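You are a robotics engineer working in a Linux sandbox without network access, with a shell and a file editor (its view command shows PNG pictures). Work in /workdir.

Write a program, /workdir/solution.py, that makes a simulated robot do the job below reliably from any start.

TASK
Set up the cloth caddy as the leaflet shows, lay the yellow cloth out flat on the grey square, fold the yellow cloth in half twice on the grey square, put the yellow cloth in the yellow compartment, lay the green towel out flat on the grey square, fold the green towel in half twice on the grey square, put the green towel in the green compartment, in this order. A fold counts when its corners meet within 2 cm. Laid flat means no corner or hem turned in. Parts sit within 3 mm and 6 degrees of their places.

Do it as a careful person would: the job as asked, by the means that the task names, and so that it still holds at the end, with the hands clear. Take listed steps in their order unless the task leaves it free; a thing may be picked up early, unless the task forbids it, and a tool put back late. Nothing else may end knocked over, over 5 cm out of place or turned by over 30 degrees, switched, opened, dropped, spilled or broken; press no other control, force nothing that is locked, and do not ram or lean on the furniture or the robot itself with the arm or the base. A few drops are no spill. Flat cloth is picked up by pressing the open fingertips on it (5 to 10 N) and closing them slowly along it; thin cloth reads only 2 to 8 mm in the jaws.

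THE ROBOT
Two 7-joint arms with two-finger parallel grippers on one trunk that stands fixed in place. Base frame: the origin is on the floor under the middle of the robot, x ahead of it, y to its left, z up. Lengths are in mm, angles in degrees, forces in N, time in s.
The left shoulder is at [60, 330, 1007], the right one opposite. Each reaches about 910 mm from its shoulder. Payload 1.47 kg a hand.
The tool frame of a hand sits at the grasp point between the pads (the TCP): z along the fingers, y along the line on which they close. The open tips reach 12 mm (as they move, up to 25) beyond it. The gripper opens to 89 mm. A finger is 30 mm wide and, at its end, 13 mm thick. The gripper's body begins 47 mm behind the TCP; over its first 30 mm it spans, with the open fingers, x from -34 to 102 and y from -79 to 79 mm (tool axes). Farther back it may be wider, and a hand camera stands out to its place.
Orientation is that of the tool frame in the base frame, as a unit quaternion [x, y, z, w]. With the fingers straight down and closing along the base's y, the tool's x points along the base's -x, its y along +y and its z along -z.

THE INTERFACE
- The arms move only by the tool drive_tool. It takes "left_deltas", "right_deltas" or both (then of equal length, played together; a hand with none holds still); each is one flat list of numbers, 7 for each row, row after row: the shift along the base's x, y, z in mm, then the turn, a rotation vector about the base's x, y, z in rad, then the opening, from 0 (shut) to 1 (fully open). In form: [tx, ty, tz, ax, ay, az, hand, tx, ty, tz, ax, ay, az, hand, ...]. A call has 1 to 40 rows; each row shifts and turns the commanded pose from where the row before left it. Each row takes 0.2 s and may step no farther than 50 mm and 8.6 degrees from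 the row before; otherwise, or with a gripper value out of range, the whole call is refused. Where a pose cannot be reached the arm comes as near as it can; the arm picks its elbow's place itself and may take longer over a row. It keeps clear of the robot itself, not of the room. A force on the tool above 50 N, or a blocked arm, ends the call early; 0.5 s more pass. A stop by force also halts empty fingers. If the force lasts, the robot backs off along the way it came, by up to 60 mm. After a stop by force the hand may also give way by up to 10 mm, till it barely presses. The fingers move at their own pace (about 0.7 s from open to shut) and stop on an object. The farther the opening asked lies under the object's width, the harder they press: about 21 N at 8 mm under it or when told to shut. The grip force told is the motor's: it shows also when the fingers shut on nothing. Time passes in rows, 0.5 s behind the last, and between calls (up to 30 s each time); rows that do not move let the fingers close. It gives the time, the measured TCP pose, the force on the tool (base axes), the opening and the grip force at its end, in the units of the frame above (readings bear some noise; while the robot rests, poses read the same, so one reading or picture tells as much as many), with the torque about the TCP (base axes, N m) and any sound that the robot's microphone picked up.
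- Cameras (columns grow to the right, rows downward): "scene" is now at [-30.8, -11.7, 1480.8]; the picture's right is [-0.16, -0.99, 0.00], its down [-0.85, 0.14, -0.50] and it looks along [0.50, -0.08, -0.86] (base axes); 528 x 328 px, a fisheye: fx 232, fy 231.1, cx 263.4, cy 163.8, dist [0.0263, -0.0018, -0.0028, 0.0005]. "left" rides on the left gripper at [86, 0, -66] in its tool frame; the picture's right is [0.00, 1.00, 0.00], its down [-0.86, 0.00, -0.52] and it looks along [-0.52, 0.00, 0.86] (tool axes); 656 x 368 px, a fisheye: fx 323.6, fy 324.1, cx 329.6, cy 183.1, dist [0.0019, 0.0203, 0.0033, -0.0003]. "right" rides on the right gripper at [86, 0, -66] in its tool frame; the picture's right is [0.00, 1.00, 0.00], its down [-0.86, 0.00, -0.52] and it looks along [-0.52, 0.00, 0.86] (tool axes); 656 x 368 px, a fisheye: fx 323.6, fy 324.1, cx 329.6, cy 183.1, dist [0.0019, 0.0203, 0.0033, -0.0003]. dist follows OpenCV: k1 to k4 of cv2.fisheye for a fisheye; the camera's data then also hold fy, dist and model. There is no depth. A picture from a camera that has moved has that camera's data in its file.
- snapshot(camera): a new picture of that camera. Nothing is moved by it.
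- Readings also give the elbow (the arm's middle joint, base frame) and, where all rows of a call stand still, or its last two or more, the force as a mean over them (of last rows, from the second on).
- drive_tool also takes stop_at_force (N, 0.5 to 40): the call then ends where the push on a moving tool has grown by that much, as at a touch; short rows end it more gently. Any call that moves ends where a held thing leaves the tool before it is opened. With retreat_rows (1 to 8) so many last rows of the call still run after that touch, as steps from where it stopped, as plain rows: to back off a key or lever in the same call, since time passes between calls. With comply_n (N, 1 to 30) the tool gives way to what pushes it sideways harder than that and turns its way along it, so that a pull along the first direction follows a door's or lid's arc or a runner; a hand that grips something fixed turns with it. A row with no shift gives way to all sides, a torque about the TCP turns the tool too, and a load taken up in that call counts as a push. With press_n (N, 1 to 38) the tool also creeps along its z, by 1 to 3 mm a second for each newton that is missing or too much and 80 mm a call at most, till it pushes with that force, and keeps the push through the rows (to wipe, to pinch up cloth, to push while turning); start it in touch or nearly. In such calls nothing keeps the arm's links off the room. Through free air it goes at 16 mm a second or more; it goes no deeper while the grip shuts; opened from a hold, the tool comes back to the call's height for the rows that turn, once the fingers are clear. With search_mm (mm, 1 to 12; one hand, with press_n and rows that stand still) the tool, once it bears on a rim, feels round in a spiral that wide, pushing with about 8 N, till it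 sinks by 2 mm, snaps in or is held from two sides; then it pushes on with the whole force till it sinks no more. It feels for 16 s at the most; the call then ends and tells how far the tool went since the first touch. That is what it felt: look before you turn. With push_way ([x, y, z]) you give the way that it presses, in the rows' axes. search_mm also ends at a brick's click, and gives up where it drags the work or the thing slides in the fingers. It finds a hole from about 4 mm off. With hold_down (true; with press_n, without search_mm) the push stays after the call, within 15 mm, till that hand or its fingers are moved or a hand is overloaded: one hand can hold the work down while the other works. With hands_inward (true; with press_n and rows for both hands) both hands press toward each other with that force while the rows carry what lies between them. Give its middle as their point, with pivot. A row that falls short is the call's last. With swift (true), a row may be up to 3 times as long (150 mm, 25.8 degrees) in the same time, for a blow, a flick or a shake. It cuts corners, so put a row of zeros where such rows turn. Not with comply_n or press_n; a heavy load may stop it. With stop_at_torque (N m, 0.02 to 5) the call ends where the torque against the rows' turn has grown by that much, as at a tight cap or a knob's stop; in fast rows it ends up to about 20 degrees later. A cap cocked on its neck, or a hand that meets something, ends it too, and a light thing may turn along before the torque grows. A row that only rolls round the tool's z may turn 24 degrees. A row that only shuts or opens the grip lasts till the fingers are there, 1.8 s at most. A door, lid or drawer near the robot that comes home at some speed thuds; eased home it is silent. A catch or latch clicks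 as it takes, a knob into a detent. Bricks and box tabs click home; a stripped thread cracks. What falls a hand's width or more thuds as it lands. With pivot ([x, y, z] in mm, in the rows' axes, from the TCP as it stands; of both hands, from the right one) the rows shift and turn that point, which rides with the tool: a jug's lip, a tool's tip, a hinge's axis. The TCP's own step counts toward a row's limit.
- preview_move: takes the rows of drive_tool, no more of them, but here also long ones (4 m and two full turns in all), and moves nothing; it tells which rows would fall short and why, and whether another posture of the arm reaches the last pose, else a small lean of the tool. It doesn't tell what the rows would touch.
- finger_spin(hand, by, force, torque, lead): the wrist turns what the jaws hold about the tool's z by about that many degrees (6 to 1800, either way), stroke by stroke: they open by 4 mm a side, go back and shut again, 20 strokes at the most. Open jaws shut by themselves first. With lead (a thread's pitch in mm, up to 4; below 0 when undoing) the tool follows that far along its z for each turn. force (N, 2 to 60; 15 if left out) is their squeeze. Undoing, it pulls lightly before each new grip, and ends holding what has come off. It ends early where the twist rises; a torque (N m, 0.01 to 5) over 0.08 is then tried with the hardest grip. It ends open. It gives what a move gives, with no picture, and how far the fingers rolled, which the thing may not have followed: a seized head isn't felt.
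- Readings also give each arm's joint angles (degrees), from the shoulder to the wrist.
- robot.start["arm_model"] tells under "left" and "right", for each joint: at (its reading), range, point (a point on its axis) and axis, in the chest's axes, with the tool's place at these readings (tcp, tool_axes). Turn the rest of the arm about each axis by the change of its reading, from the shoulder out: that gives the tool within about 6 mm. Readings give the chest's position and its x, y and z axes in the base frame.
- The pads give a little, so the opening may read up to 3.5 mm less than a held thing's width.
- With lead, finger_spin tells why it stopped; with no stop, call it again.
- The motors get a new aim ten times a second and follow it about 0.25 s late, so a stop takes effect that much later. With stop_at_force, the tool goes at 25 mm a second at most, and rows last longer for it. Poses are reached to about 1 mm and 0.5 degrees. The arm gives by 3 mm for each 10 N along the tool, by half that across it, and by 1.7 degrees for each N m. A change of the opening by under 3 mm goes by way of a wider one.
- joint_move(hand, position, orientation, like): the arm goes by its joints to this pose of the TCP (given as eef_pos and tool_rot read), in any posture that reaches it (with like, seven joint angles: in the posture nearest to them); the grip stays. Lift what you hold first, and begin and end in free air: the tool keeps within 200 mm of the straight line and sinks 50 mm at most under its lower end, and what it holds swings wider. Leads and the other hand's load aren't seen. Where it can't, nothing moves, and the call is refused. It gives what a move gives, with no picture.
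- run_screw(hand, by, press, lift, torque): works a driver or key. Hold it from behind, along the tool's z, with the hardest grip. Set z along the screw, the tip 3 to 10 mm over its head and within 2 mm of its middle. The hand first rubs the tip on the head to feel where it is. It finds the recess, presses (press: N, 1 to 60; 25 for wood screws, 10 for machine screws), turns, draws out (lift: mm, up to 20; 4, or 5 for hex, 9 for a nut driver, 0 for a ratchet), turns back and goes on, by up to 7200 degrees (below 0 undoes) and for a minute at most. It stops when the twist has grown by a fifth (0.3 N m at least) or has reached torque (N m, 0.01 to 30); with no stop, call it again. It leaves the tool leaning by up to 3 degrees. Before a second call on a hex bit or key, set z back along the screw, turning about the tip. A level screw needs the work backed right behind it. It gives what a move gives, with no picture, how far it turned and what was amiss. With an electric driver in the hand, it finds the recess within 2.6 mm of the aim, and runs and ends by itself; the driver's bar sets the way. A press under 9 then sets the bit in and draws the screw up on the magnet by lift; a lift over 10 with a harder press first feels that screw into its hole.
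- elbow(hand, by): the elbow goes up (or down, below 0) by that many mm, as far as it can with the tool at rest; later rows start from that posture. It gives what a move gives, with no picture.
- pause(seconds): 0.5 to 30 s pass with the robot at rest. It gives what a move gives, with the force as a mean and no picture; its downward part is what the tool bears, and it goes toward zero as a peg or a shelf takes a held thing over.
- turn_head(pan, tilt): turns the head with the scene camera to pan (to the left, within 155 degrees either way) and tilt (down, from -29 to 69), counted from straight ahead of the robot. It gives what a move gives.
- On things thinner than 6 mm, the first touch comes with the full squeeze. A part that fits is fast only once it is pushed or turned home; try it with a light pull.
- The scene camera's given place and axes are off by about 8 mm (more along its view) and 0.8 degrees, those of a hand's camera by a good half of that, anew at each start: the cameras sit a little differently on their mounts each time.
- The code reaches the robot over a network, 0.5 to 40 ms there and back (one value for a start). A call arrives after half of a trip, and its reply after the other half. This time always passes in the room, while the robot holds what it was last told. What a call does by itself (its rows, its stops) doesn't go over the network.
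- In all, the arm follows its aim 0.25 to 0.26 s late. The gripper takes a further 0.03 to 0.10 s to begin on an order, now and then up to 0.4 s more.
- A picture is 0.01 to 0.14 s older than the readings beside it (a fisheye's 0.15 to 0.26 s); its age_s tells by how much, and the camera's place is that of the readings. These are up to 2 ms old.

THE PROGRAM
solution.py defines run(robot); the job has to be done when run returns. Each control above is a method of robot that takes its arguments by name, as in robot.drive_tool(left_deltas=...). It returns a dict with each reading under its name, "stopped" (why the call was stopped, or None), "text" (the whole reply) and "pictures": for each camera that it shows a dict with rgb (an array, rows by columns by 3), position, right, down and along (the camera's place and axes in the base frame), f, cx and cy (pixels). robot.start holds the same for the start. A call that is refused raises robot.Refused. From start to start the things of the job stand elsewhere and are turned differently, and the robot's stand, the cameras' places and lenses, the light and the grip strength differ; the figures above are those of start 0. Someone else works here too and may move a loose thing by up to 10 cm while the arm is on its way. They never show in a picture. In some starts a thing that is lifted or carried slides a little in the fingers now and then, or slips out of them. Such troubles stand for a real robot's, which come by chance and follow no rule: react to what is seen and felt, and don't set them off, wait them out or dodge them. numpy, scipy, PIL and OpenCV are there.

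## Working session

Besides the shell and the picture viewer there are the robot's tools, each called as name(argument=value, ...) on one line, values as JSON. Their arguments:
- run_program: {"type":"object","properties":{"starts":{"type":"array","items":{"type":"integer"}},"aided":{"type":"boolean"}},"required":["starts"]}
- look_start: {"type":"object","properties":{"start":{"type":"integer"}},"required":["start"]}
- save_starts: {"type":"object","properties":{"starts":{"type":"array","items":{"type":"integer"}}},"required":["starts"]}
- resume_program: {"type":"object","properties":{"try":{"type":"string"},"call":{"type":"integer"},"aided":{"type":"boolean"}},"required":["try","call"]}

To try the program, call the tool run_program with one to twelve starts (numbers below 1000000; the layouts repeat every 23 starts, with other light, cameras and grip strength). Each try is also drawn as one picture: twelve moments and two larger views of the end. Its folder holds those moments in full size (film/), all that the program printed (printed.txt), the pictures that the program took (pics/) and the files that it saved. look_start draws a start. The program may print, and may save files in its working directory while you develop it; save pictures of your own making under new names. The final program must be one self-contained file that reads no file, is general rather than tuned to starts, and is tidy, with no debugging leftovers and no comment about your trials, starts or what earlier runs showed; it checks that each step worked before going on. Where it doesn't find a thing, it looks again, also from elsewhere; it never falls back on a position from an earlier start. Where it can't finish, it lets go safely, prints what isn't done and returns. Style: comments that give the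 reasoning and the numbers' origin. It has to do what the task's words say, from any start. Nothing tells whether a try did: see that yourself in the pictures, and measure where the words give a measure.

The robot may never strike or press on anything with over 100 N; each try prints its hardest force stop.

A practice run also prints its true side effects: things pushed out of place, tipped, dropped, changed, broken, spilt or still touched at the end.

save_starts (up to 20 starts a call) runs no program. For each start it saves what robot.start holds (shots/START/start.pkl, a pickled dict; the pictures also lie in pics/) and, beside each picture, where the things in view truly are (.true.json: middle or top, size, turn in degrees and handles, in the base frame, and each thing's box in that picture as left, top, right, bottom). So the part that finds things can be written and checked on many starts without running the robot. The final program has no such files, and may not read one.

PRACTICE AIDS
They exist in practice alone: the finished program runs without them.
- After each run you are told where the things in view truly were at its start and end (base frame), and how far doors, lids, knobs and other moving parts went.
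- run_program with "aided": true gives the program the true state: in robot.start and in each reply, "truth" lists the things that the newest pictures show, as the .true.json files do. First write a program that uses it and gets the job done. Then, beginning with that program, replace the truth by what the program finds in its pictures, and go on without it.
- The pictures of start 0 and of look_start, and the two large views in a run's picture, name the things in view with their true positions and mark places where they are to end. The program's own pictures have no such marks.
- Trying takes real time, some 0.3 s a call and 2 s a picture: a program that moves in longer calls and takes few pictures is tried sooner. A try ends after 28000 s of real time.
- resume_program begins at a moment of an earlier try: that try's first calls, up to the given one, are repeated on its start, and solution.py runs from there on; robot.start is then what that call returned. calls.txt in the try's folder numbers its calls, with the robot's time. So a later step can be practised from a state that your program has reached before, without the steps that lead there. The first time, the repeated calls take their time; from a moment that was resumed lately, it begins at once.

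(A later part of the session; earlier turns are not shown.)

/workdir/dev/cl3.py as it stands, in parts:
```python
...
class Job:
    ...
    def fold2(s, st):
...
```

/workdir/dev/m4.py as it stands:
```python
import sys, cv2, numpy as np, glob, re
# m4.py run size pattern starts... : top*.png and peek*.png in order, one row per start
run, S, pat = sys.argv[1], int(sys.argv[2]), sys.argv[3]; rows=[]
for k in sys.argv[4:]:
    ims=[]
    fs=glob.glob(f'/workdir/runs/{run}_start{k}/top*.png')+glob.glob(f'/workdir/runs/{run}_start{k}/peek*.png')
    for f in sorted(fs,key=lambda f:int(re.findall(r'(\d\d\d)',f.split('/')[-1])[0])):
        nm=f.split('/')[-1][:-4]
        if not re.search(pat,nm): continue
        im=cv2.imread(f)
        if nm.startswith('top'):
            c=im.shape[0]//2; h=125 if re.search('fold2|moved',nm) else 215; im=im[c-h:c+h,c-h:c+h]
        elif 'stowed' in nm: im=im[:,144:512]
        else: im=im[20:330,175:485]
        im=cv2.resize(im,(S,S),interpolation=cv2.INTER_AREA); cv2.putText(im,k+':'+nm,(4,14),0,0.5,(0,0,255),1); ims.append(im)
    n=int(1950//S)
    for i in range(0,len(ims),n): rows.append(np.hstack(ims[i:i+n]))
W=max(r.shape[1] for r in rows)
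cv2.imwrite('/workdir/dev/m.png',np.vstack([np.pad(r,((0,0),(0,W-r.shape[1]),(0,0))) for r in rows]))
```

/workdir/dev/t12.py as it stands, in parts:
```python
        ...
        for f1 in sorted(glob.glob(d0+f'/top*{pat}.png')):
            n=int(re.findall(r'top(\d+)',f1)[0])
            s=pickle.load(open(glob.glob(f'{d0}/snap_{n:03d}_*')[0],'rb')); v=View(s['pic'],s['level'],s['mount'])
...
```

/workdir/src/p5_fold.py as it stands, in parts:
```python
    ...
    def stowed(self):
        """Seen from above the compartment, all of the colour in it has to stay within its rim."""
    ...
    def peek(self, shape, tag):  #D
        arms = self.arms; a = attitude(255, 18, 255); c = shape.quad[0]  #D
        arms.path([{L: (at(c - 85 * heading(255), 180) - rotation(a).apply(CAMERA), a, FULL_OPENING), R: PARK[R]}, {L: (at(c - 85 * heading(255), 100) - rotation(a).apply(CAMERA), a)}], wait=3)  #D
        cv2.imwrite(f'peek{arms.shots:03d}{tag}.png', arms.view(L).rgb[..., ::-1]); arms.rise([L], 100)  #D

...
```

```bash
cd /workdir; cat src/x_stow.py; ls runs/025_start1/ | grep -i peek; ls runs/024_start1/ | grep -i peek;  ls runs/023_start1/ | grep -i peek; nproc; free -g
```

```text
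    def scoop(self, hand, edge, u, a, jaw, h=1.5, force=9, gap=4, pics=False):
        """The far finger holds the pack down while the near one, on the table, pushes the spine up against it."""
        arms = self.arms; step_h = h * self.thick; axis = at(vec(u[1], -u[0]), 0)
        fixed = at(edge + (jaw - gap) * u, step_h + 15 * np.sin(np.radians(norm(a[1:]))))

        def pose(w, up=0):
            return {hand: (*swung(tips_at(fixed + up * UP - w / 2 * at(u, 0), a), fixed + up * UP, axis, np.degrees(step_h / (w + 13))), w)}

        arms.path([pose(jaw, 80), pose(jaw, 3 * self.thick + 9)])
        arms.move(hand, *pose(jaw, -12)[hand], stop_at_force=3)
        arms.press(hand, force, 3)
        dz = arms.p[hand][2] - pose(jaw)[hand][0][2]
        arms.path([pose(w, dz) for w in np.linspace(jaw, 4 * self.thick, 7)[1:]] + [{hand: (None, None, 0)}], wait=1, press_n=force, push_way=[0, 0, -1])
        o = arms.opening(hand)
        if pics: arms.view(hand)
        arms.lift_off([hand], 10, force)
        log('  scoop', hand, jaw, 'dz', dz, 'open', o, arms.opening(hand), 'shot', arms.shots)
        return arms.holds(hand)

    def carry(self, shape, centre, floor, two, jaw, **kw):
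        arms = self.arms; q = shape.quad; u = unit(q[0] + q[1] - q[2] - q[3]); v = vec(-u[1], u[0]); across = bearing(v); c = q.mean(0)
        r = CLOTH / 2 - jaw / 2; far = centre[0] + 76
        if two:
            edges = {hand: shape.edge(c + SIDE[hand] * 43 * v, -u) for hand in BOTH}
            above = {hand: self.hover(edges[hand] + (jaw / 2 - 4) * u, facing(hand, across), jaw) for hand in BOTH}
            arms.path([{hand: (p + vec(0, 100 * SIDE[hand], 60), a, w) for hand, (p, a, w) in above.items()}, above])
            if not all(self.scoop(hand, edges[hand], u, facing(hand, across), jaw, pics=hand == L, **kw) for hand in BOTH): return False
            hands = BOTH; width = norm(arms.p[L] - arms.p[R]); here = (arms.p[L] + arms.p[R])[:2] / 2
            def pose(x, y, z, lean=12):
                out = side_by_side(vec(x, y, z), width, 90, lean)
                out[L] = (out[L][0], out[L][1] + attitude(0, np.clip((-y - 250) / 15, 0, 10), -90))
                return {hand: tips_at(*out[hand]) for hand in BOTH}
        else:
            arms.path([{L: PARK[L]}])
            yaw = easy_yaw(R, c, across, 180)
            if not self.scoop(R, shape.edge(c, -u), u, attitude(yaw), jaw, pics=True, **kw): return False
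            hands = [R]; here = arms.p[R][:2]
            def pose(x, y, z, lean=12): return {R: tips_at(vec(x, y, z), attitude(yaw - bearing(u), lean, 0))}
        arms.path([pose(here[0] + 25, here[1], 55), pose(here[0] + 70, here[1], r + 25), pose(here[0] + 70, here[1], r + 75, 20)], step=20)
        y = centre[1]
        arms.path([pose(far - 15, y, floor + r + 75, 30)], step=30, wait=3); arms.view('scene')
        if two: arms.view(L)
        log('  pack hang', [arms.opening(h) for h in hands], 'shot', arms.shots)
        arms.path([pose(far - 8, y, floor + r + 22, 30)], step=20)
        arms.path([pose(far - 25, y, floor + r - 5, 28), pose(far - 0.55 * r, y, floor + 0.62 * r, 20), pose(far - 0.85 * r, y, floor + 0.32 * r), pose(far - r + 6, y, floor + 3 * self.thick + 8)], step=20, wait=1)
        arms.grip(hands, max(arms.opening(h) for h in hands) + 16)
        arms.rise(hands, 90, step=20)
        if two: self.part_hands()
        return True

    def peek(self, shape, tag):
        arms = self.arms; a = attitude(255, 18, 255); c = shape.quad[0]
        arms.path([{L: (at(c - 85 * heading(255), 180) - rotation(a).apply(CAMERA), a, FULL_OPENING), R: PARK[R]}, {L: (at(c - 85 * heading(255), 100) - rotation(a).apply(CAMERA), a)}], wait=3)
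        cv2.imwrite(f'peek{arms.shots:03d}{tag}.png', arms.view(L).rgb[..., ::-1]); arms.rise([L], 100)
peek028fold2.png
peek030fold2moved.png
peek032stowed.png
peek044fold2.png
peek047fold2moved.png
peek049stowed.png
peek028fold2.png
peek032stowed.png
peek043fold2.png
peek047stowed.png
peek044fold2.png
2
               total        used        free      shared  buff/cache   available
Mem:               3           0           3           0           0           3
Swap:              0           0           0
```

```bash
cd /workdir; sed -n 190,250p dev/cl2.py; cat dev/e8.py; for f in runs/012_start*/log.txt; do echo $f; grep -i -A6 "fold" $f | head -8 | cut -c1-200; done | head -60
```

```text
            if s.pinch({L: q}) and s.trail(L, s.rng.choice([90, 150, 240, 270])): c = A(545, s.sq[1] + 100)
            else: eye = L
            s.release([L])
    def fold1_mid(s, st):
        b = s.b; sq = s.sq; q = st['quad']
        mid = {L: (q[0] + q[3]) / 2, R: (q[1] + q[2]) / 2}; d = unit(mid[L] - mid[R])
        mid[R], mid[L] = across(st['outline'], (mid[L] + mid[R]) / 2, d)
        half = (st['sides'][1] + st['sides'][3]) / 4
        if not s.pinch({h: dict(tip=mid[h], inward=-SIDE[h] * d, inset=20) for h in (L, R)}): return log('missed')
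        w = np.linalg.norm(b.p[L] - b.p[R])
        def both(x, z, w, lean=0): return {h: (A(x, sq[1] + SIDE[h] * w / 2, TABLE + z), att(270 if h == L else 90, lean, 0)) for h in (L, R)}
        b.path([both(sq[0], half + 50, w)], step=30)
        b.path([both(sq[0], half + 50, w + 40)], stop_at_force=1.5)
        w2 = b.p[L][1] - b.p[R][1] - 4; log('w', float(w), float(w2)); w = w2
        b.path([both(720, half + 40, w, 20)], hold=3)
        b.snap('scene')
        b.path([both(690, half + 10, w, 20), both(630, half - 5, w, 20), both(570, 60, w, 30), both(515, 40, w, 40)], step=25)
        b.grip([L, R], 0.3, 2)
        b.path([both(480, 90, w, 35)])
    def fold1_end(s, st):
        b = s.b; q = st['quad']
        sp = {h: min(st['corners'], key=lambda e: np.linalg.norm(e['tip'] - q[i])) for h, i in ((L, 0), (R, 1))}
        if not s.pinch(sp): return log('missed')
        p0 = {h: b.p[h].copy() for h in sp}; a0 = {h: b.a[h].copy() for h in sp}
        d = unit(q[0] + q[1] - q[2] - q[3]); n = A(-d[1], d[0]); k = s.inset * 0.707
        goal = {L: q[3] + d * (k + 5) - n * k, R: q[2] + d * (k + 5) + n * k}
        def at(t, z, lean):
            return {h: (A(*(p0[h][:2] * (1 - t) + goal[h] * t), TABLE + z), att(a0[h][0], lean, bearing(d))) for h in sp}
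        b.path([at(0.1, 75, 10), at(0.3, 110, 25), at(0.55, 115, 40), at(0.8, 90, 50), at(1, 48, 55)], step=25, hold=1)
        b.snap('scene')
        b.grip([L, R], 0.4, 2)
        b.path([at(1.2, 55, 55), at(1.3, 120, 40)], step=25)
    def fold2_mid(s, st):
        b = s.b; sq = s.sq; q = st['quad']
        c = q.mean(0); d = unit(q[0] + q[3] - q[1] - q[2]); half = np.linalg.norm(q[0] + q[3] - q[1] - q[2]) / 4
        c = np.mean(across(st['outline'], c, A(d[1], -d[0])), 0)
        if not s.pinch({R: dict(tip=c, inward=A(-d[1], d[0]), inset=0)}, f=9, jaw=56): return log('missed')
        P = lambda y, z, lean=0: {R: (A(c[0], sq[1] + y, TABLE + z), att(180, lean, 90))}
        b.path([P(0, half + 50), P(120, half + 40, 20)], step=30, hold=3)
        b.snap('scene')
        b.path([P(90, half + 10, 20), P(30, half - 5, 20), P(-30, 60, 30), P(-80, 40, 40)], step=25)
        b.grip(R, 0.35, 2)
        b.path([P(-115, 90, 35)])
    def fold2_end(s, st):
        b = s.b; q = st['quad']; d = unit(q[0] + q[3] - q[1] - q[2])
        lo, hi = across(st['outline'], q.mean(0), d)
        if not s.pinch({R: dict(tip=hi, inward=-d, inset=20)}, f=9, jaw=56): return log('missed')
        p0 = b.p[R].copy(); a0 = b.a[R].copy(); goal = lo + d * 25
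        at = lambda t, z, lean: {R: (A(*(p0[:2] * (1 - t) + goal * t), TABLE + z), att(a0[0], lean, bearing(d)))}
        b.path([at(0.1, 75, 10), at(0.3, 110, 25), at(0.55, 115, 40), at(0.8, 90, 50), at(1, 52, 55)], step=25, hold=1)
        b.snap('scene')
        b.grip(R, 0.4, 2)
        b.path([at(1.12, 70, 55), at(1.2, 130, 40)], step=25)

def run(robot):
    b = Bot(robot); b.truth = robot.start['truth']
    k = XS.index([int(x) for x in robot.start['left_eef_pos'][:2]]) % 12
    col = 'yellow' if k % 2 == 0 else 'green'; name = 'yellow cloth' if k % 2 == 0 else 'green towel'
    c = np.array(b.true(name)['centre']); sq = np.array(b.true('grey square')['top']); y = np.array(b.true('yellow cloth')['centre'])
    J = Job(b, sq, col); J.var = dict(lay='TF'[k // 2 % 2], fold=['two', 'one', 'two'][k // 4], stow=['along', 'across', 'across', 'along'][k // 2 % 4]); log(col, J.var)
    b.go(left=(A(500, 250, 1050), att(180)), right=PARK[R])
    if col == 'green':
        b.path([{L: (A(y[0], y[1], 850), att(180), 0.7)}, {L: (A(y[0], y[1], 775),)}]); b.grip(L, 0, 1)
        b.path([{L: (A(y[0], y[1], 900),)}, {L: (A(540, sq[1] + 540, 900),)}, {L: (A(540, sq[1] + 520, 820),)}]); b.grip(L, 0.7, 1)
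        b.path([{L: (A(520, sq[1] + 500, 1000),)}])
    st = J.flatten(c, 175)
    if st is None: return
    J.fold1(st)
    st = J.look(R, A(545, sq[1]), 330, 'fold1')
    J.fold2(st)
    b.path([{L: (b.p[L] + A(0, 130, 60),), R: (b.p[R] + A(0, -130, 60),)}])
    st = J.look(R, A(545, sq[1] + 20), 280, 'fold2')
    box = A(526 if col == 'yellow' else 714, sq[1] - 295)
    J.stow(st, box)
    J.look(R, box, 280, 'stowed')
runs/012_start0/log.txt
yellow {'lay': 'T', 'fold': 'mid'}
look 1  call 3 t 6.5 area 21795 centre [547.7, 214.7] sides [155.4, 145.7, 113.1, 186.0] fill 1.02 seam 4052
  refine [1.0, -0.6]
  pinch left [638.2, 221.2, 766.5] [202.3, 0.0, -0.0] open 4.7 2.0 dt 7.2
look 2  call 16 t 33.9 area 40490 centre [577.9, 80.4] sides [285.7, 152.1, 347.9, 33.9] fill 1.6 seam 2056
  pinch left [567.8, 253.6, 766.3] [273.9, 0.0, -0.0] open 2.1 2.1 dt 2.3
look 3  call 28 t 60.5 area 40714 centre [523.5, 110.3] sides [252.7, 164.5, 306.5, 121.3] fill 1.18 seam 529
runs/012_start1/log.txt
green {'lay': 'T', 'fold': 'mid'}
SHORT left [526.0, -395.0, 870.0] [150.0, 0.0, 0.0] [530.8, -127.2, 1050.2] 13.09 [41.2, 56.4, 18.1, 17.8, -15.7, 106.4, 30.0]
SHORT left [500.0, 250.0, 1050.0] [180.0, 0.0, 0.0] [530.3, -128.8, 1049.5] 16.91 [41.2, 56.0, 18.1, 18.7, -15.5, 105.9, 30.2]
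look 1  call 8 t 17.7 area 28305 centre [790.2, 200.2] sides [188.6, 70.9, 228.5, 157.1] fill 1.24 seam 4107
  refine [-3.4, 4.2]
  pinch left [742.9, 106.2, 768.7] [27.1, 6.5, -2.1] open 7.2 6.8 dt 7.3
look 2  call 21 t 49.2 area 45065 centre [524.4, 31.5] sides [385.5, 73.9, 350.7, 24.5] fill 2.71 seam 1740
runs/012_start10/log.txt
yellow {'lay': 'F', 'fold': 'mid'}
look 1  call 3 t 6.7 area 29287 centre [572.8, 269.9] sides [157.0, 189.9, 159.6, 197.8] fill 0.96 seam 5041
  refine [-8.0, -2.5]
  pinch left [665.4, 281.1, 766.4] [210.9, 0.0, -0.0] open 1.7 1.7 dt 3.0
SHORT left [545.0, 220.0, 886.0] [150.0, 0.0, -20.0] [545.7, 219.8, 879.3] 0.32 [-8.8, 10.8, 15.2, 121.3, 22.7, 48.4, -39.1]
look 2  call 16 t 30.7 area 32006 centre [568.8, 52.5] sides [276.2, 96.5, 240.9, 153.7] fill 1.07 seam 780
  pair 7.5
runs/012_start11/log.txt
green {'lay': 'F', 'fold': 'mid'}
SHORT left [526.0, -395.0, 870.0] [150.0, 0.0, 0.0] [527.9, -130.9, 1048.7] 12.87 [42.1, 54.1, 11.6, 21.9, -9.6, 104.4, 29.5]
SHORT left [500.0, 250.0, 1050.0] [180.0, 0.0, 0.0] [528.2, -131.8, 1048.4] 17.14 [42.3, 54.5, 11.4, 21.4, -9.5, 104.4, 29.5]
look 1  call 8 t 17.4 area 26537 centre [770.7, 216.0] sides [183.7, 76.7, 230.7, 146.9] fill 1.2 seam 3838
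  pinch left [709.1, 145.1, 770.1] [45.9, 0.0, -0.0] open 6.7 6.2 dt 6.9
SHORT left [430.0, 400.0, 1000.0] [190.0, 0.0, 0.0] [426.6, 401.8, 995.1] 0.57 [-16.4, -19.5, 4.4, 131.8, 2.2, 67.8, -3.0]
look 2  call 20 t 49.4 area 42810 centre [506.0, 61.5] sides [336.7, 130.5, 193.4, 178.0] fill 1.2 seam 3793
runs/012_start2/log.txt
yellow {'lay': 'F', 'fold': 'mid'}
look 1  call 3 t 6.7 area 31832 centre [542.9, 219.2] sides [153.7, 211.6, 154.6, 238.8] fill 0.94 seam 5371
  refine [-1.7, 1.0]
  pinch left [629.9, 267.5, 766.4] [237.0, 0.0, -0.0] open 2.0 2.0 dt 2.7
look 2  call 16 t 30.4 area 37534 centre [561.1, 36.7] sides [288.0, 160.9, 98.2, 266.9] fill 1.06 seam 3103
  refine [-1.1, -0.1]
  pinch left [476.8, -8.2, 767.1] [14.4, 0.0, -0.0] open 11.5 4.1 dt 3.0
runs/012_start3/log.txt
green {'lay': 'F', 'fold': 'mid'}
SHORT left [526.0, -345.0, 870.0] [150.0, 0.0, 0.0] [521.6, -137.3, 1049.8] 9.61 [42.1, 51.6, 12.7, 26.5, -10.1, 102.2, 27.4]
SHORT left [500.0, 250.0, 1050.0] [180.0, 0.0, 0.0] [522.0, -137.3, 1049.5] 20.4 [42.5, 52.4, 11.4, 25.0, -9.2, 102.8, 27.1]
look 1  call 8 t 18.5 area 26696 centre [785.0, 253.4] sides [187.3, 66.6, 227.8, 152.7] fill 1.23 seam 3742
  refine [1.4, -1.3]
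  pinch left [739.9, 154.8, 768.8] [25.5, 0.7, -0.2] open 8.9 7.9 dt 2.9
SHORT left [430.0, 400.0, 1000.0] [190.0, 0.0, 0.0] [429.9, 401.5, 994.0] 0.29 [-5.4, -18.9, -4.8, 131.5, -1.9, 67.4, 0.7]
runs/012_start4/log.txt
yellow {'lay': 'T', 'fold': 'end'}
look 1  call 3 t 6.5 area 30058 centre [563.8, 287.5] sides [151.9, 207.5, 129.5, 226.2] fill 0.99 seam 4382
  refine [-4.5, -2.9]
  pinch left [641.0, 345.6, 766.3] [246.9, 0.0, 0.0] open 1.9 1.9 dt 3.5
look 2  call 16 t 32.8 area 43964 centre [507.4, 120.8] sides [262.4, 145.9, 210.7, 173.7] fill 1.18 seam 2450
  refine [4.6, -9.6]
  pinch left [515.6, -5.8, 766.0] [76.8, 0.0, -0.0] open 0.0 0.0 dt 2.7
runs/012_start5/log.txt
green {'lay': 'T', 'fold': 'end'}
SHORT left [526.0, -245.0, 870.0] [150.0, 0.0, 0.0] [530.5, -128.7, 1049.1] 5.76 [43.5, 52.4, 3.2, 24.8, -2.5, 102.8, 20.6]
SHORT left [500.0, 250.0, 1050.0] [180.0, 0.0, 0.0] [530.6, -128.5, 1049.2] 24.13 [43.4, 52.3, 3.2, 24.9, -2.5, 102.7, 20.7]
```

```bash
cd /workdir; python3 - <<'E'
import glob,cv2,numpy as np
fs=sorted(glob.glob('runs/025_start*/peek*fold2.png'))[:20]
ims=[]
for f in fs:
    im=cv2.imread(f)[40:330,150:530]; cv2.putText(im,f[5:],(4,14),0,0.5,(0,0,255),1); ims.append(im)
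while len(ims)%5: ims.append(ims[0]*0)
cv2.imwrite('dev/t.png',np.vstack([np.hstack(ims[i:i+5]) for i in range(0,len(ims),5)]))
E
```

```text
(no output)
```

View /workdir/dev/t.png

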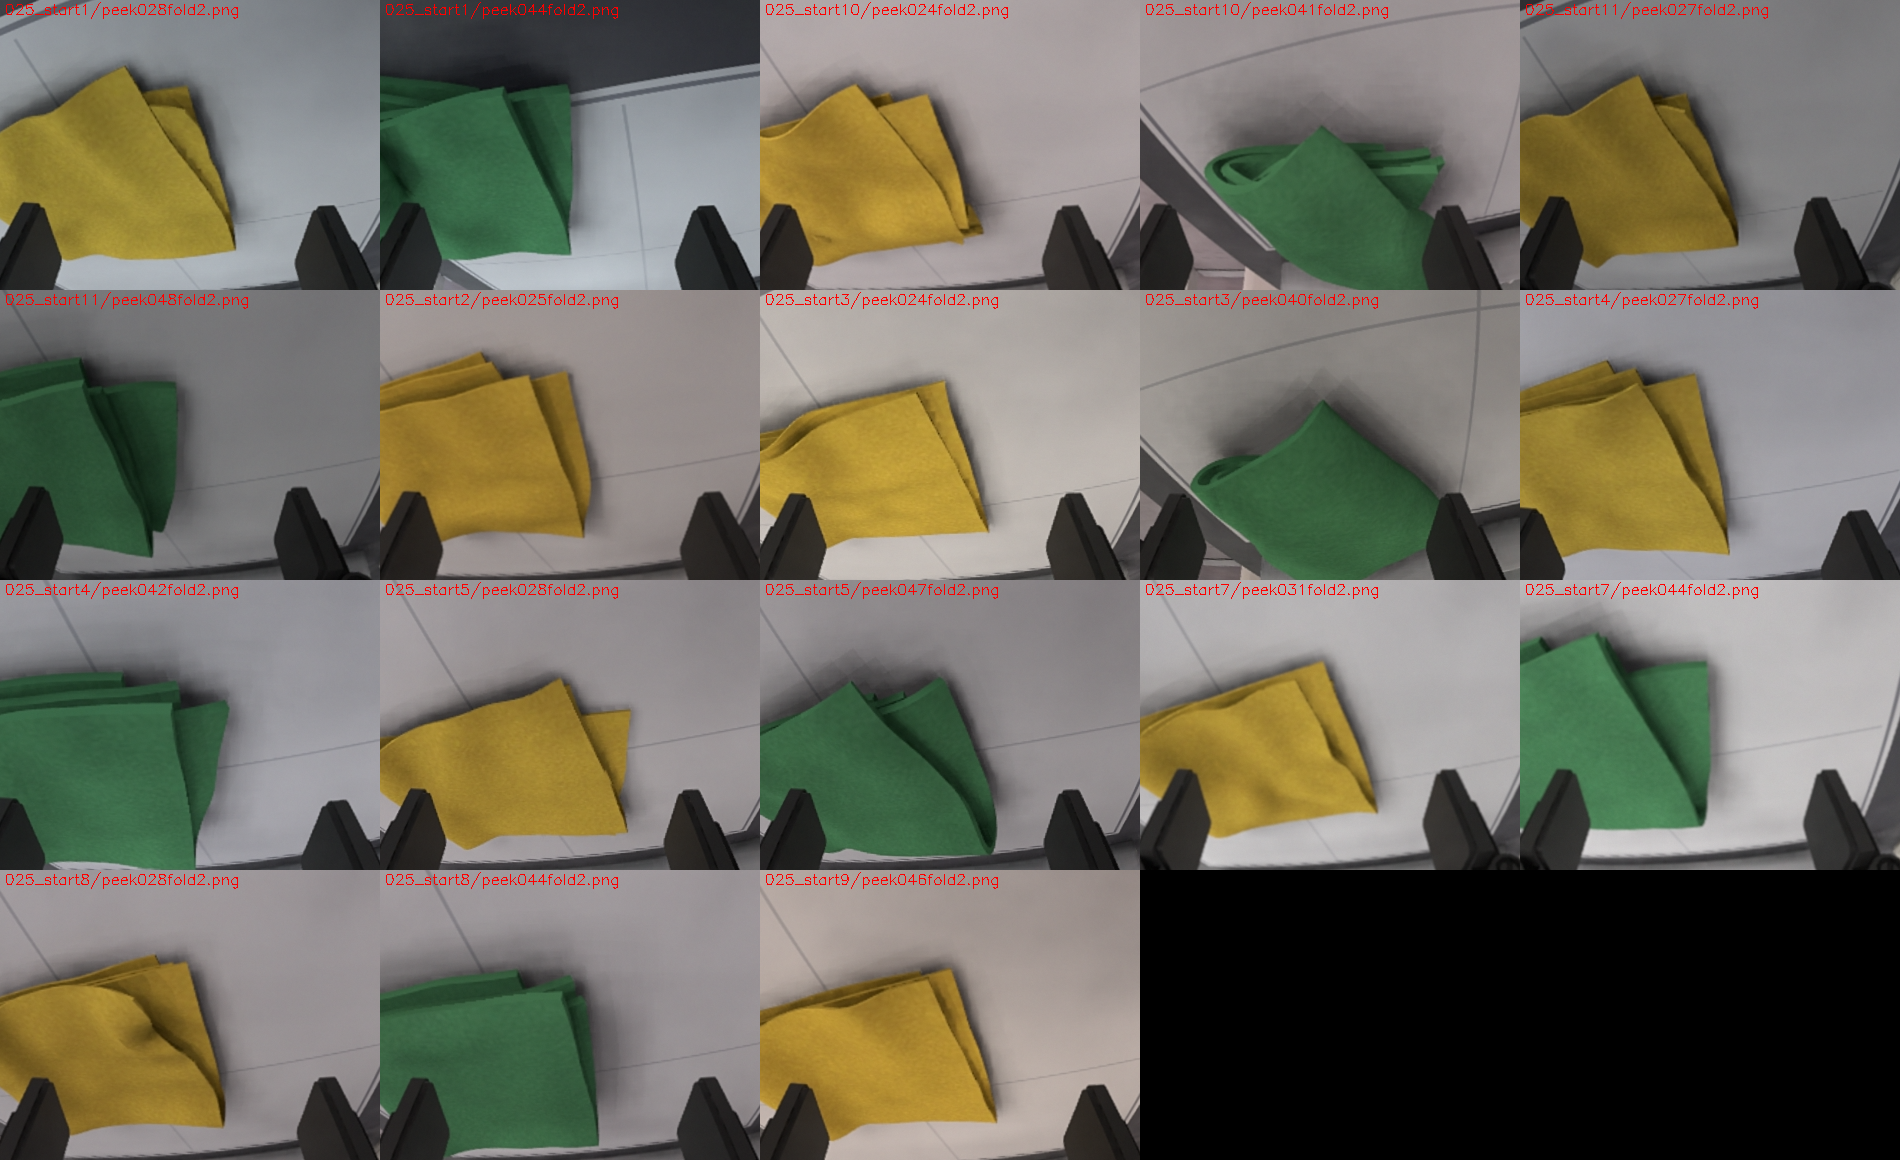

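```bash
cd /workdir; python3 - <<'E'
import glob,cv2,numpy as np,re
ims=[]
for f in sorted(glob.glob('runs/025_start*/peek*stowed.png')):
    d=f.rsplit('/',1)[0]; n=int(re.findall(r'peek(\d+)',f)[0])
    t=[g for g in sorted(glob.glob(d+'/top*fold2*.png')) if int(re.findall(r'top(\d+)',g)[0])<n][-1]
    a=cv2.imread(t); c=a.shape[0]//2; a=cv2.resize(a[c-105:c+105,c-105:c+105],(300,300))
    im=cv2.resize(cv2.imread(f)[50:320,195:465],(300,300)); cv2.putText(im,f[5:],(4,14),0,0.5,(0,0,255),1); ims.append(np.hstack([np.rot90(a,1),im]))
while len(ims)%3: ims.append(ims[0]*0)
cv2.imwrite('dev/t.png',np.vstack([np.hstack(ims[i:i+3]) for i in range(0,len(ims),3)]))
E
grep -h -e scoop -e laid runs/025_start*/log.txt | head -70
```

```text
  scoop 62 sunk -4.0 open 4.8
  laid 4.8
  scoop 62 sunk -3.9 open 7.7
  laid 8.0
  scoop 46 sunk 11.94 open 8.2
  laid 8.1
  scoop 46 sunk 4.34 open 10.9
  laid 8.9
  scoop 62 sunk -4.1 open 4.0
  laid 3.6
  scoop 62 sunk -4.1 open 5.2
  laid 5.2
  scoop 46 sunk 15.44 open 7.5
  laid 7.5
  scoop 46 sunk 3.64 open 11.4
  laid 10.3
  scoop 62 sunk -3.9 open 15.2
  laid 15.2
  scoop 62 sunk -4.2 open 11.9
  laid 11.4
  scoop 46 sunk 3.64 open 11.8
  laid 11.7
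  scoop 46 sunk 4.14 open 12.9
  laid 9.3
  scoop 62 sunk -4.1 open 6.5
  laid 6.5
  scoop 62 sunk -4.2 open 6.3
  laid 6.3
  scoop 62 sunk -4.2 open 4.9
  laid 4.9
  scoop 62 sunk -4.3 open 5.5
  laid 5.3
  scoop 46 sunk 15.04 open 8.8
  laid 8.8
  scoop 46 sunk 3.14 open 10.9
  laid 10.7
  scoop 62 sunk -4.2 open 7.2
  laid 7.1
  scoop 62 sunk -4.0 open 10.3
  laid 7.4
  scoop 46 sunk 5.54 open 9.5
  laid 9.3
  scoop 46 sunk 4.64 open 11.4
  laid 10.3
  scoop 62 sunk -4.0 open 3.9
  laid 3.9
  scoop 62 sunk -4.2 open 13.3
  laid 10.7
  scoop 46 sunk 3.84 open 7.5
  laid 7.0
  scoop 46 sunk 3.74 open 9.7
  laid 9.2
  scoop 62 sunk -4.1 open 7.2
  laid 7.5
  scoop 46 sunk 3.93 open 6.8
  laid 6.8
  scoop 46 sunk 4.03 open 10.5
  laid 9.8
  scoop 62 sunk -4.2 open 3.5
  laid 3.5
  scoop 46 sunk 3.84 open 11.9
  laid 8.3
  scoop 62 sunk -3.9 open 7.6
  laid 8.0
```

View /workdir/dev/t.png

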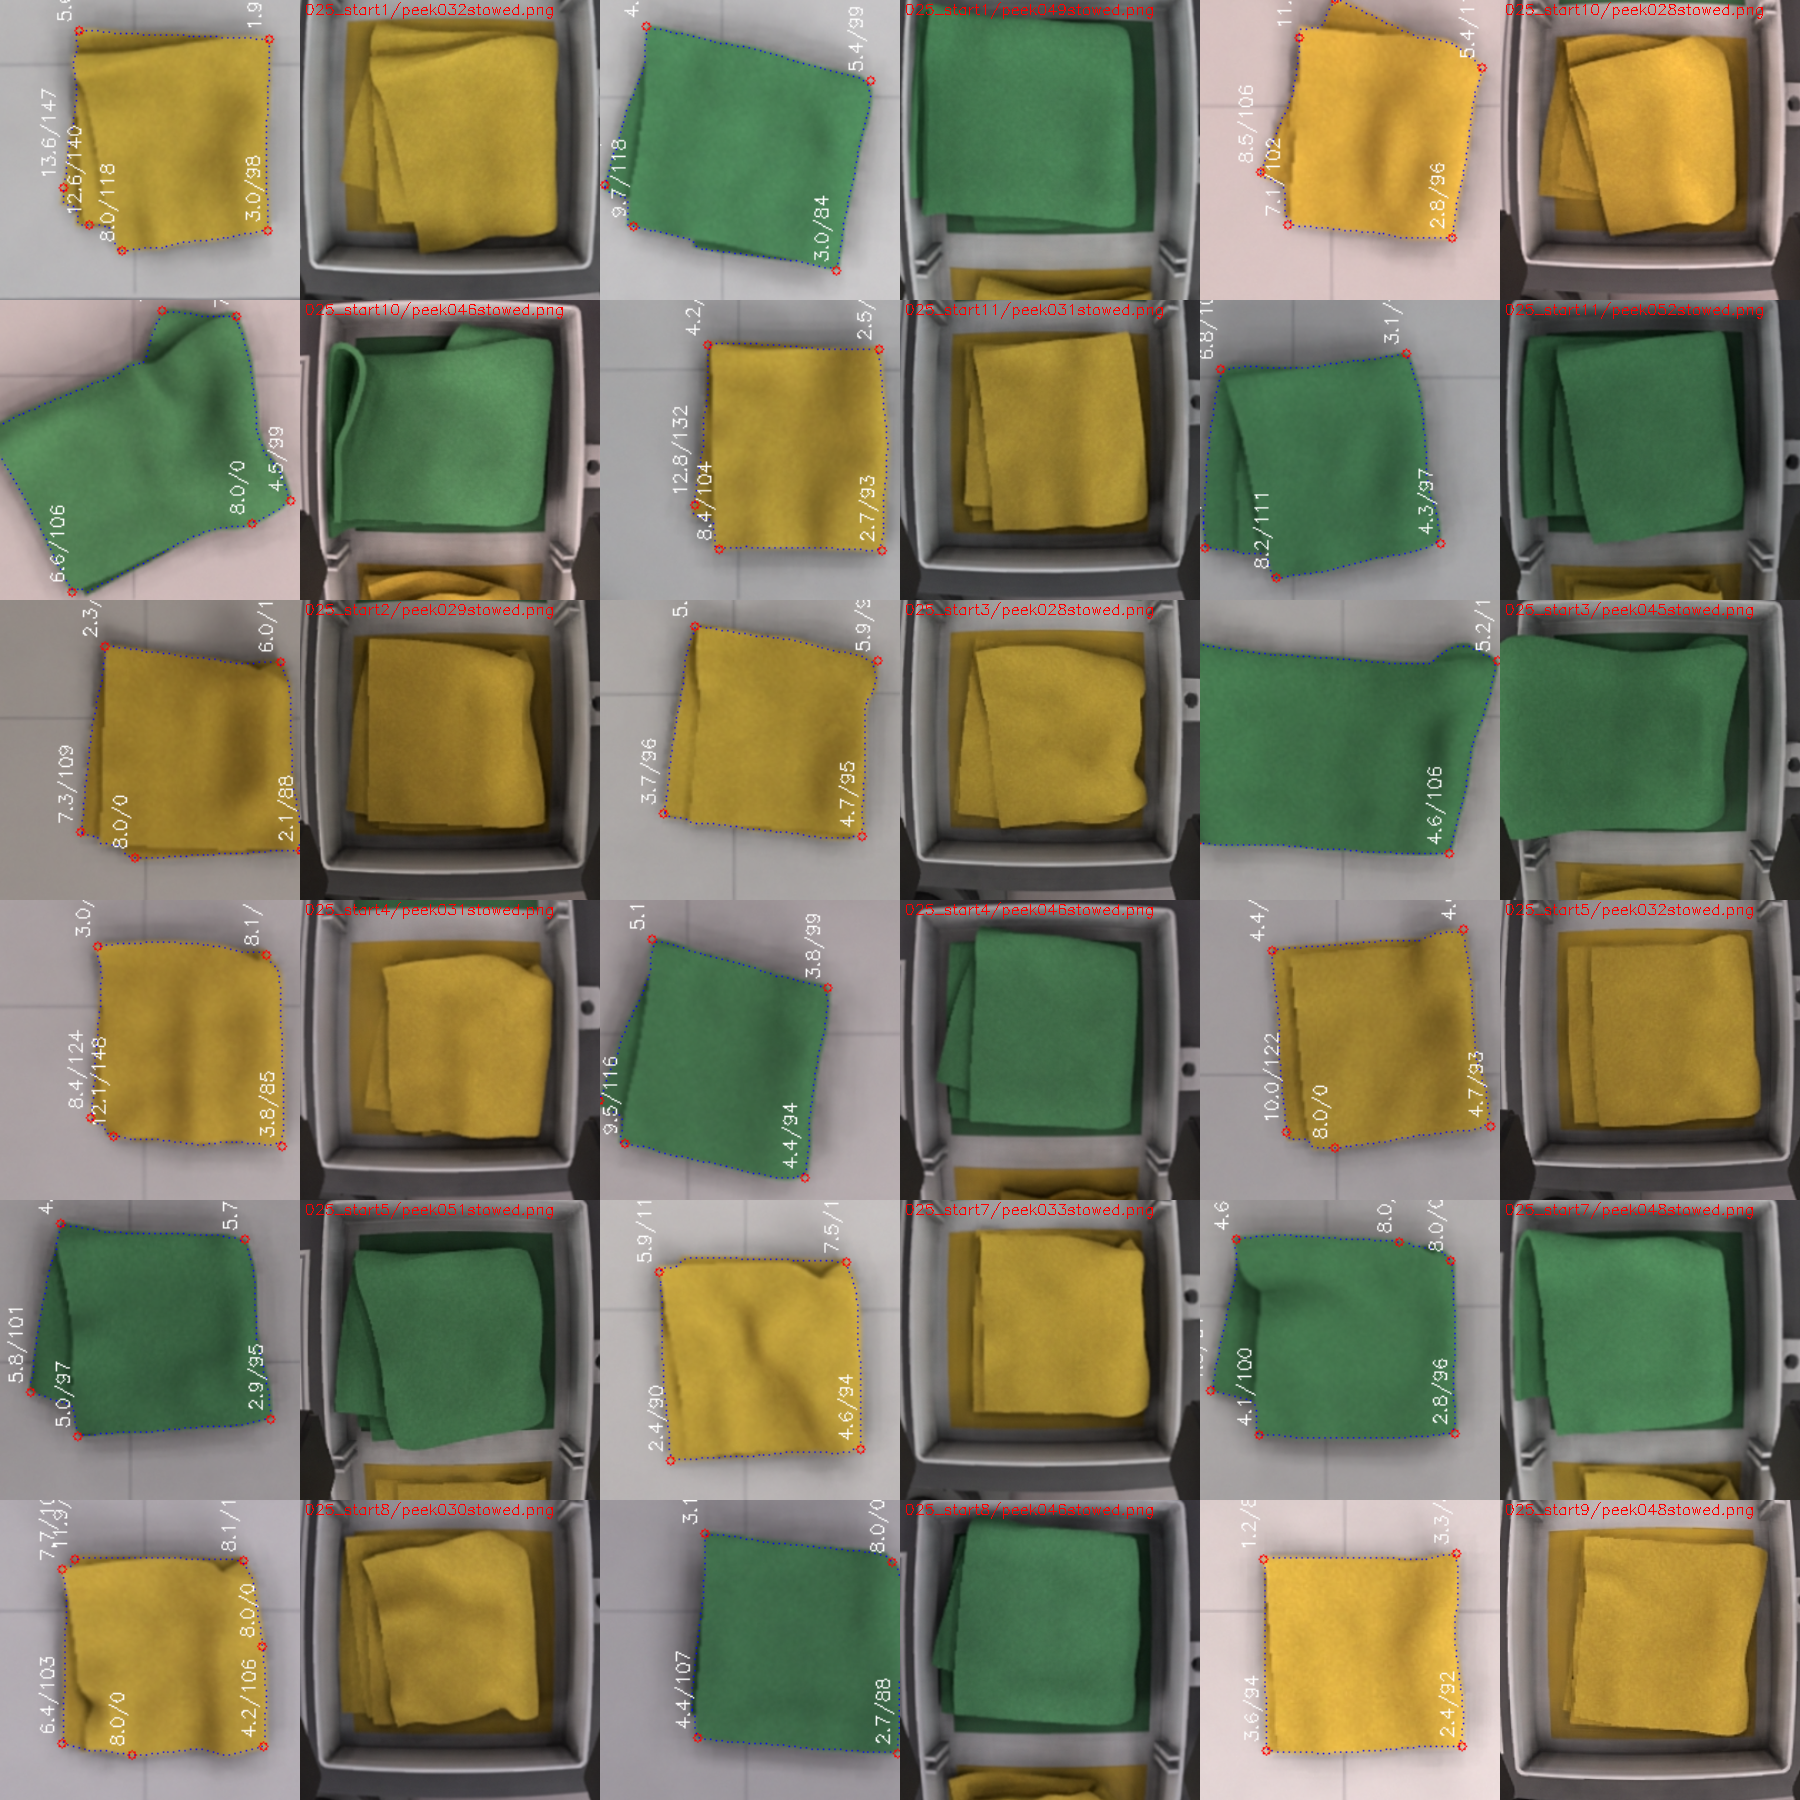

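```bash
cd /workdir; python3 dev/m4.py 026 320 'top0(1[5-9]|[2-5])|knot' 4; grep -v untwist runs/026_start4/log.txt | cut -c1-170 | sed -n 8,75p
```

```text
  pinch left 46.0 z [26.8] [33.9] f [8.5] open [2.5] [2.5]
  pinch right 46.0 z [26.7] [37.4] f [6.5] open [5.0] [4.4]
  low 185.81
  way 1 stretched 184.7 2.5 2.7
look 020_s t 142.3 cover 0.95 centre [603.2, -50.6] sides [234.0, 269.8, 269.8, 266.0] fill 1.08 seams 65 oblong [278.8, 272.8, 1.7]
  pinch left 46.0 z [26.7] [38.9] f [6.6] open [5.7] [2.3]
  pinch right 46.0 z [26.9] [39.8] f [6.1] open [5.9] [5.9]
  way -1 stretched 185.34 2.4 2.5
look 023_s t 182.9 cover 0.91 centre [585.0, -63.2] sides [229.9, 268.2, 260.9, 268.5] fill 1.05 seams 15 oblong [274.5, 270.5, 178.1]
  pinch left 46.0 z [26.6] [39.6] f [7.7] open [2.9] [2.9]
  pinch right 46.0 z [27.0] [39.3] f [7.6] open [6.7] [6.2]
  way -1 stretched 184.53 2.7 2.1
look 026_s t 218.9 cover 0.86 centre [586.0, -63.9] sides [233.5, 268.3, 242.2, 256.1] fill 1.04 seams 188 oblong [278.0, 251.8, 0.0]
  pinch left 46.0 z [27.8] [39.2] f [5.8] open [2.9] [2.9]
  pinch right 46.0 z [26.8] [37.2] f [6.9] open [6.4] [5.8]
  way 1 stretched 149.22 2.9 2.6
look 029_x t 261.6 cover 0.81 centre [601.3, -55.2] sides [163.8, 273.3, 264.2, 269.5] fill 1.07 seams 464 oblong [281.8, 265.9, 0.4]
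  pinch left 46.0 z [26.7] [38.4] f [5.8] open [2.4] [2.4]
  pinch right 46.0 z [27.0] [38.7] f [7.4] open [7.2] [6.6]
  way -1 stretched 185.21 2.4 2.6
look 032_s t 298.1 cover 0.88 centre [584.4, -67.9] sides [227.7, 266.2, 261.1, 267.7] fill 1.02 seams 3 oblong [274.5, 265.6, 178.2]
  pinch left 46.0 z [26.5] [38.4] f [6.1] open [3.6] [3.0]
  pinch right 46.0 z [27.0] [37.3] f [6.2] open [6.1] [2.5]
  way -1 stretched 185.3 2.3 2.5
look 035_s t 352.2 cover 0.96 centre [585.6, -55.3] sides [268.9, 264.5, 237.4, 266.6] fill 1.09 seams 0 oblong [276.5, 272.5, 89.2]
  pinch left 46.0 z [26.7] [37.5] f [7.0] open [2.3] [2.3]
  pinch right 46.0 z [26.8] [36.5] f [7.4] open [5.9] [5.7]
  way 1 stretched 184.11 2.3 2.6
look 038_s t 394.8 cover 0.98 centre [615.7, -58.7] sides [266.1, 251.2, 264.7, 271.5] fill 1.07 seams 0 oblong [277.9, 277.4, 3.4]
   draw 2.2 24.6 [0.3, 0.0, -1.2] [-4.9, 1.3, 20.3]
   draw 2.2 25.1 [2.4, 2.1, -0.5] [-3.4, 1.2, 18.9]
   draw 2.2 24.8 [5.8, 4.2, -2.0] [-4.0, -2.8, 19.4]
   draw 2.2 24.8 [8.1, 9.3, -6.1] [-7.6, -7.0, 20.0]
  drew out right 1.0 (2.2, 24.8)
look 042_k t 431.6 cover 0.82 centre [611.4, -69.8] sides [269.4, 226.0, 203.7, 271.8] fill 1.07 seams 1721 oblong [275.0, 271.0, 0.0]
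  pinch left 46.0 z [26.7] [37.2] f [5.8] open [2.2] [2.2]
  pinch right 46.0 z [26.7] [39.0] f [7.7] open [3.0] [2.9]
  way -1 stretched 184.92 2.7 2.4
look 045_s t 475.8 cover 0.88 centre [583.5, -64.0] sides [225.8, 259.7, 265.0, 266.1] fill 1.04 seams 12 oblong [275.2, 270.3, 0.6]
  pinch left 46.0 z [26.8] [39.7] f [6.0] open [2.6] [2.6]
  pinch right 46.0 z [27.0] [39.7] f [6.4] open [7.9] [7.1]
  way -1 stretched 186.8 2.6 2.2
look 048_s t 513.4 cover 0.88 centre [582.6, -68.4] sides [226.9, 263.1, 254.4, 266.9] fill 1.04 seams 3 oblong [274.7, 266.5, 176.3]
  pinch left 46.0 z [26.5] [39.1] f [6.6] open [2.1] [2.1]
  pinch right 46.0 z [26.7] [38.0] f [6.7] open [5.7] [5.3]
  way -1 stretched 184.53 2.1 2.2
look 051_s t 556.8 cover 0.87 centre [585.0, -70.0] sides [226.8, 261.2, 260.2, 265.4] fill 1.03 seams 3 oblong [274.3, 265.9, 176.8]
  pinch left 46.0 z [26.5] [39.3] f [6.6] open [2.4] [2.4]
  pinch right 46.0 z [27.4] [40.6] f [6.9] open [2.9] [2.9]
  way -1 stretched 184.7 2.4 2.3
look 054_s t 591.1 cover 0.88 centre [586.5, -69.9] sides [225.9, 259.9, 263.7, 263.3] fill 1.04 seams 5 oblong [272.9, 268.8, 178.6]
  pinch left 46.0 z [26.7] [39.1] f [5.3] open [2.4] [2.4]
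  pinch right 46.0 z [26.6] [39.7] f [7.7] open [6.1] [5.1]
  way -1 stretched 185.01 2.4 2.3
look 057_s t 626.7 cover 0.85 centre [583.9, -68.6] sides [229.7, 261.2, 249.5, 255.3] fill 1.04 seams 49 oblong [273.7, 257.7, 179.4]
  pinch left 46.0 z [27.7] [37.7] f [7.3] open [2.4] [2.4]
  pinch right 46.0 z [27.0] [36.9] f [6.9] open [6.8] [2.3]
  way 1 stretched 148.61 2.4 2.3
look 060_x t 666.9 cover 0.83 centre [607.3, -62.2] sides [189.9, 252.0, 266.2, 277.4] fill 1.05 seams 176 oblong [279.7, 268.3, 2.9]
  pinch left 46.0 z [26.5] [38.4] f [8.2] open [3.6] [2.3]
  pinch right 46.0 z [26.9] [39.3] f [6.6] open [6.2] [5.5]
  way -1 stretched 184.95 2.3 2.4
look 063_s t 708.2 cover 0.89 centre [580.7, -65.3] sides [222.6, 263.2, 264.2, 270.4] fill 1.04 seams 68 oblong [276.7, 269.5, 176.5]
  pinch left 46.0 z [26.5] [39.4] f [6.6] open [2.9] [2.9]
  pinch right 46.0 z [27.1] [39.6] f [7.6] open [7.2] [7.0]
  way -1 stretched 185.92 2.9 2.3
look 066_s t 754.2 cover 0.84 centre [592.2, -76.9] sides [230.7, 260.2, 221.6, 272.3] fill 1.06 seams 63 oblong [277.6, 239.5, 175.7]
  pinch left 46.0 z [28.0] [40.1] f [6.1] open [4.8] [4.0]
```

View /workdir/dev/m.png

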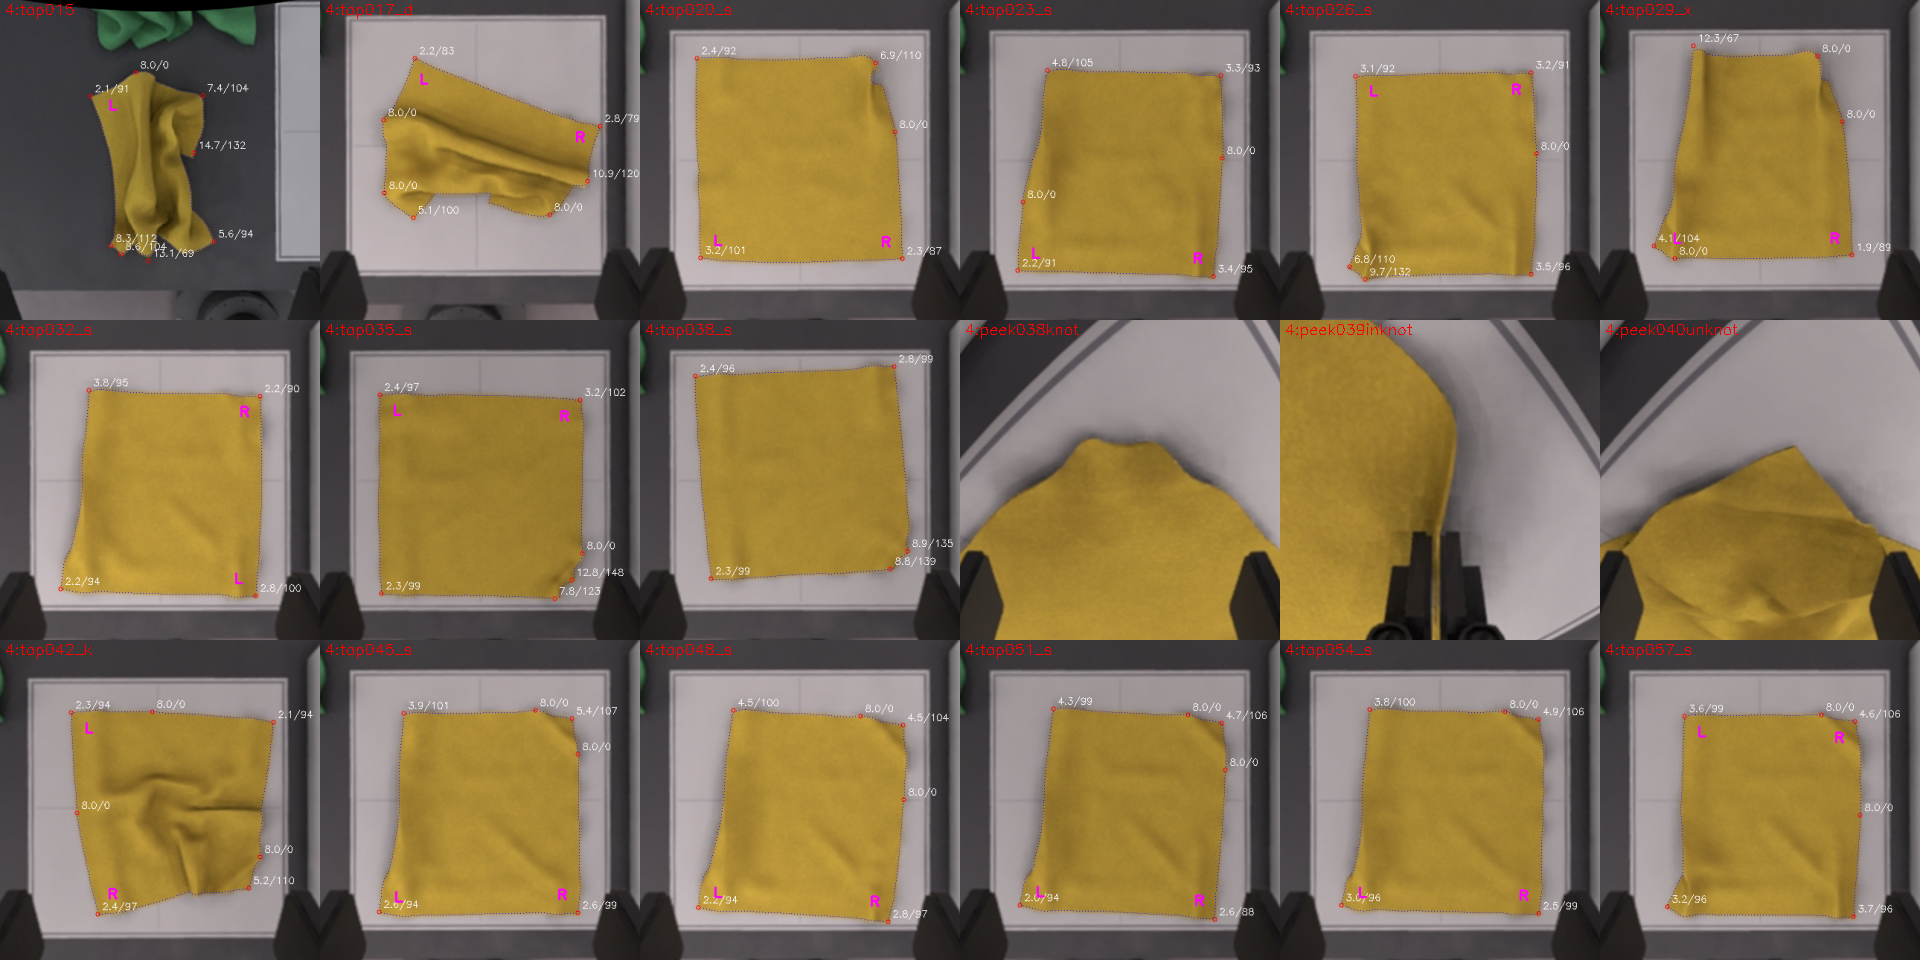

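```bash
cd /workdir; python3 - <<'E'
import glob,cv2,numpy as np,re
ims=[]
for f in sorted(glob.glob('runs/026_start*/peek*knot.png')):
    im=cv2.imread(f)[0:368,130:530].astype(np.float32)
    im=np.clip((im-im.mean((0,1)))*1.8+im.mean((0,1)),0,255).astype(np.uint8)
    im=cv2.resize(im,(320,294)); cv2.putText(im,f[5:],(4,14),0,0.5,(0,0,255),1); ims.append(im)
while len(ims)%6: ims.append(ims[0]*0)
cv2.imwrite('dev/t.png',np.vstack([np.hstack(ims[i:i+6]) for i in range(0,len(ims),6)]))
E
for r in 022 023 024 025 026; do for d in runs/${r}_start*; do awk -v d=$d '/^look/{n++} /FLAT/{printf "%s %s:%d ", d, substr($2,1,1), n; n=-2; c++; if (d ~ /026/) exit} END{if(n>6 && !(d ~ /026/ && c)) printf "%s unfinished %d ", d, n}' $d/log.txt | sed 's/runs\///g; s/_start/:/g'; done; echo; done
```

```text
022:0 y:6 022:0 y:6 022:1 g:4 022:1 g:11 022:10 y:3 022:10 unfinished 25 022:11 g:6 022:11 g:22 022:2 y:3 022:2 unfinished 25 022:3 g:4 022:3 g:15 022:4 y:5 022:4 y:12 022:5 g:5 022:5 g:23 022:6 y:7 022:6 unfinished 25 022:7 g:4 022:7 g:13 022:8 y:4 022:8 y:8 022:9 g:4 022:9 g:14 
023:0 y:3 023:1 y:9 023:10 y:3 023:11 y:5 023:2 y:3 023:3 y:3 023:4 y:4 023:5 y:4 023:6 y:3 023:7 y:4 023:8 y:4 023:9 y:4 
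024:0 y:3 024:0 g:4 024:1 y:4 024:1 g:3 024:10 y:3 024:10 g:3 024:11 y:11 024:11 g:3 024:2 y:3 024:2 g:3 024:3 y:3 024:3 g:3 024:4 y:4 024:4 g:3 024:5 y:4 024:5 g:4 024:6 y:4 024:6 g:3 024:7 y:5 024:7 g:3 024:8 y:5 024:8 g:3 024:9 y:6 024:9 g:3 
025:0 unfinished 25 025:1 y:4 025:1 g:4 025:10 y:3 025:10 g:4 025:11 y:4 025:11 g:5 025:2 y:3 025:2 g:4 025:3 y:3 025:3 g:4 025:4 y:4 025:4 g:4 025:5 y:4 025:5 g:5 025:6 unfinished 25 025:7 y:5 025:7 g:3 025:8 y:4 025:8 g:4 025:9 y:10 
026:0 y:3 026:1 y:6 026:10 y:6 026:11 y:8 026:2 y:11 026:3 y:3 026:4 unfinished 19 026:5 y:5 026:6 y:5 026:7 y:6 026:8 y:4 026:9 y:6 
```

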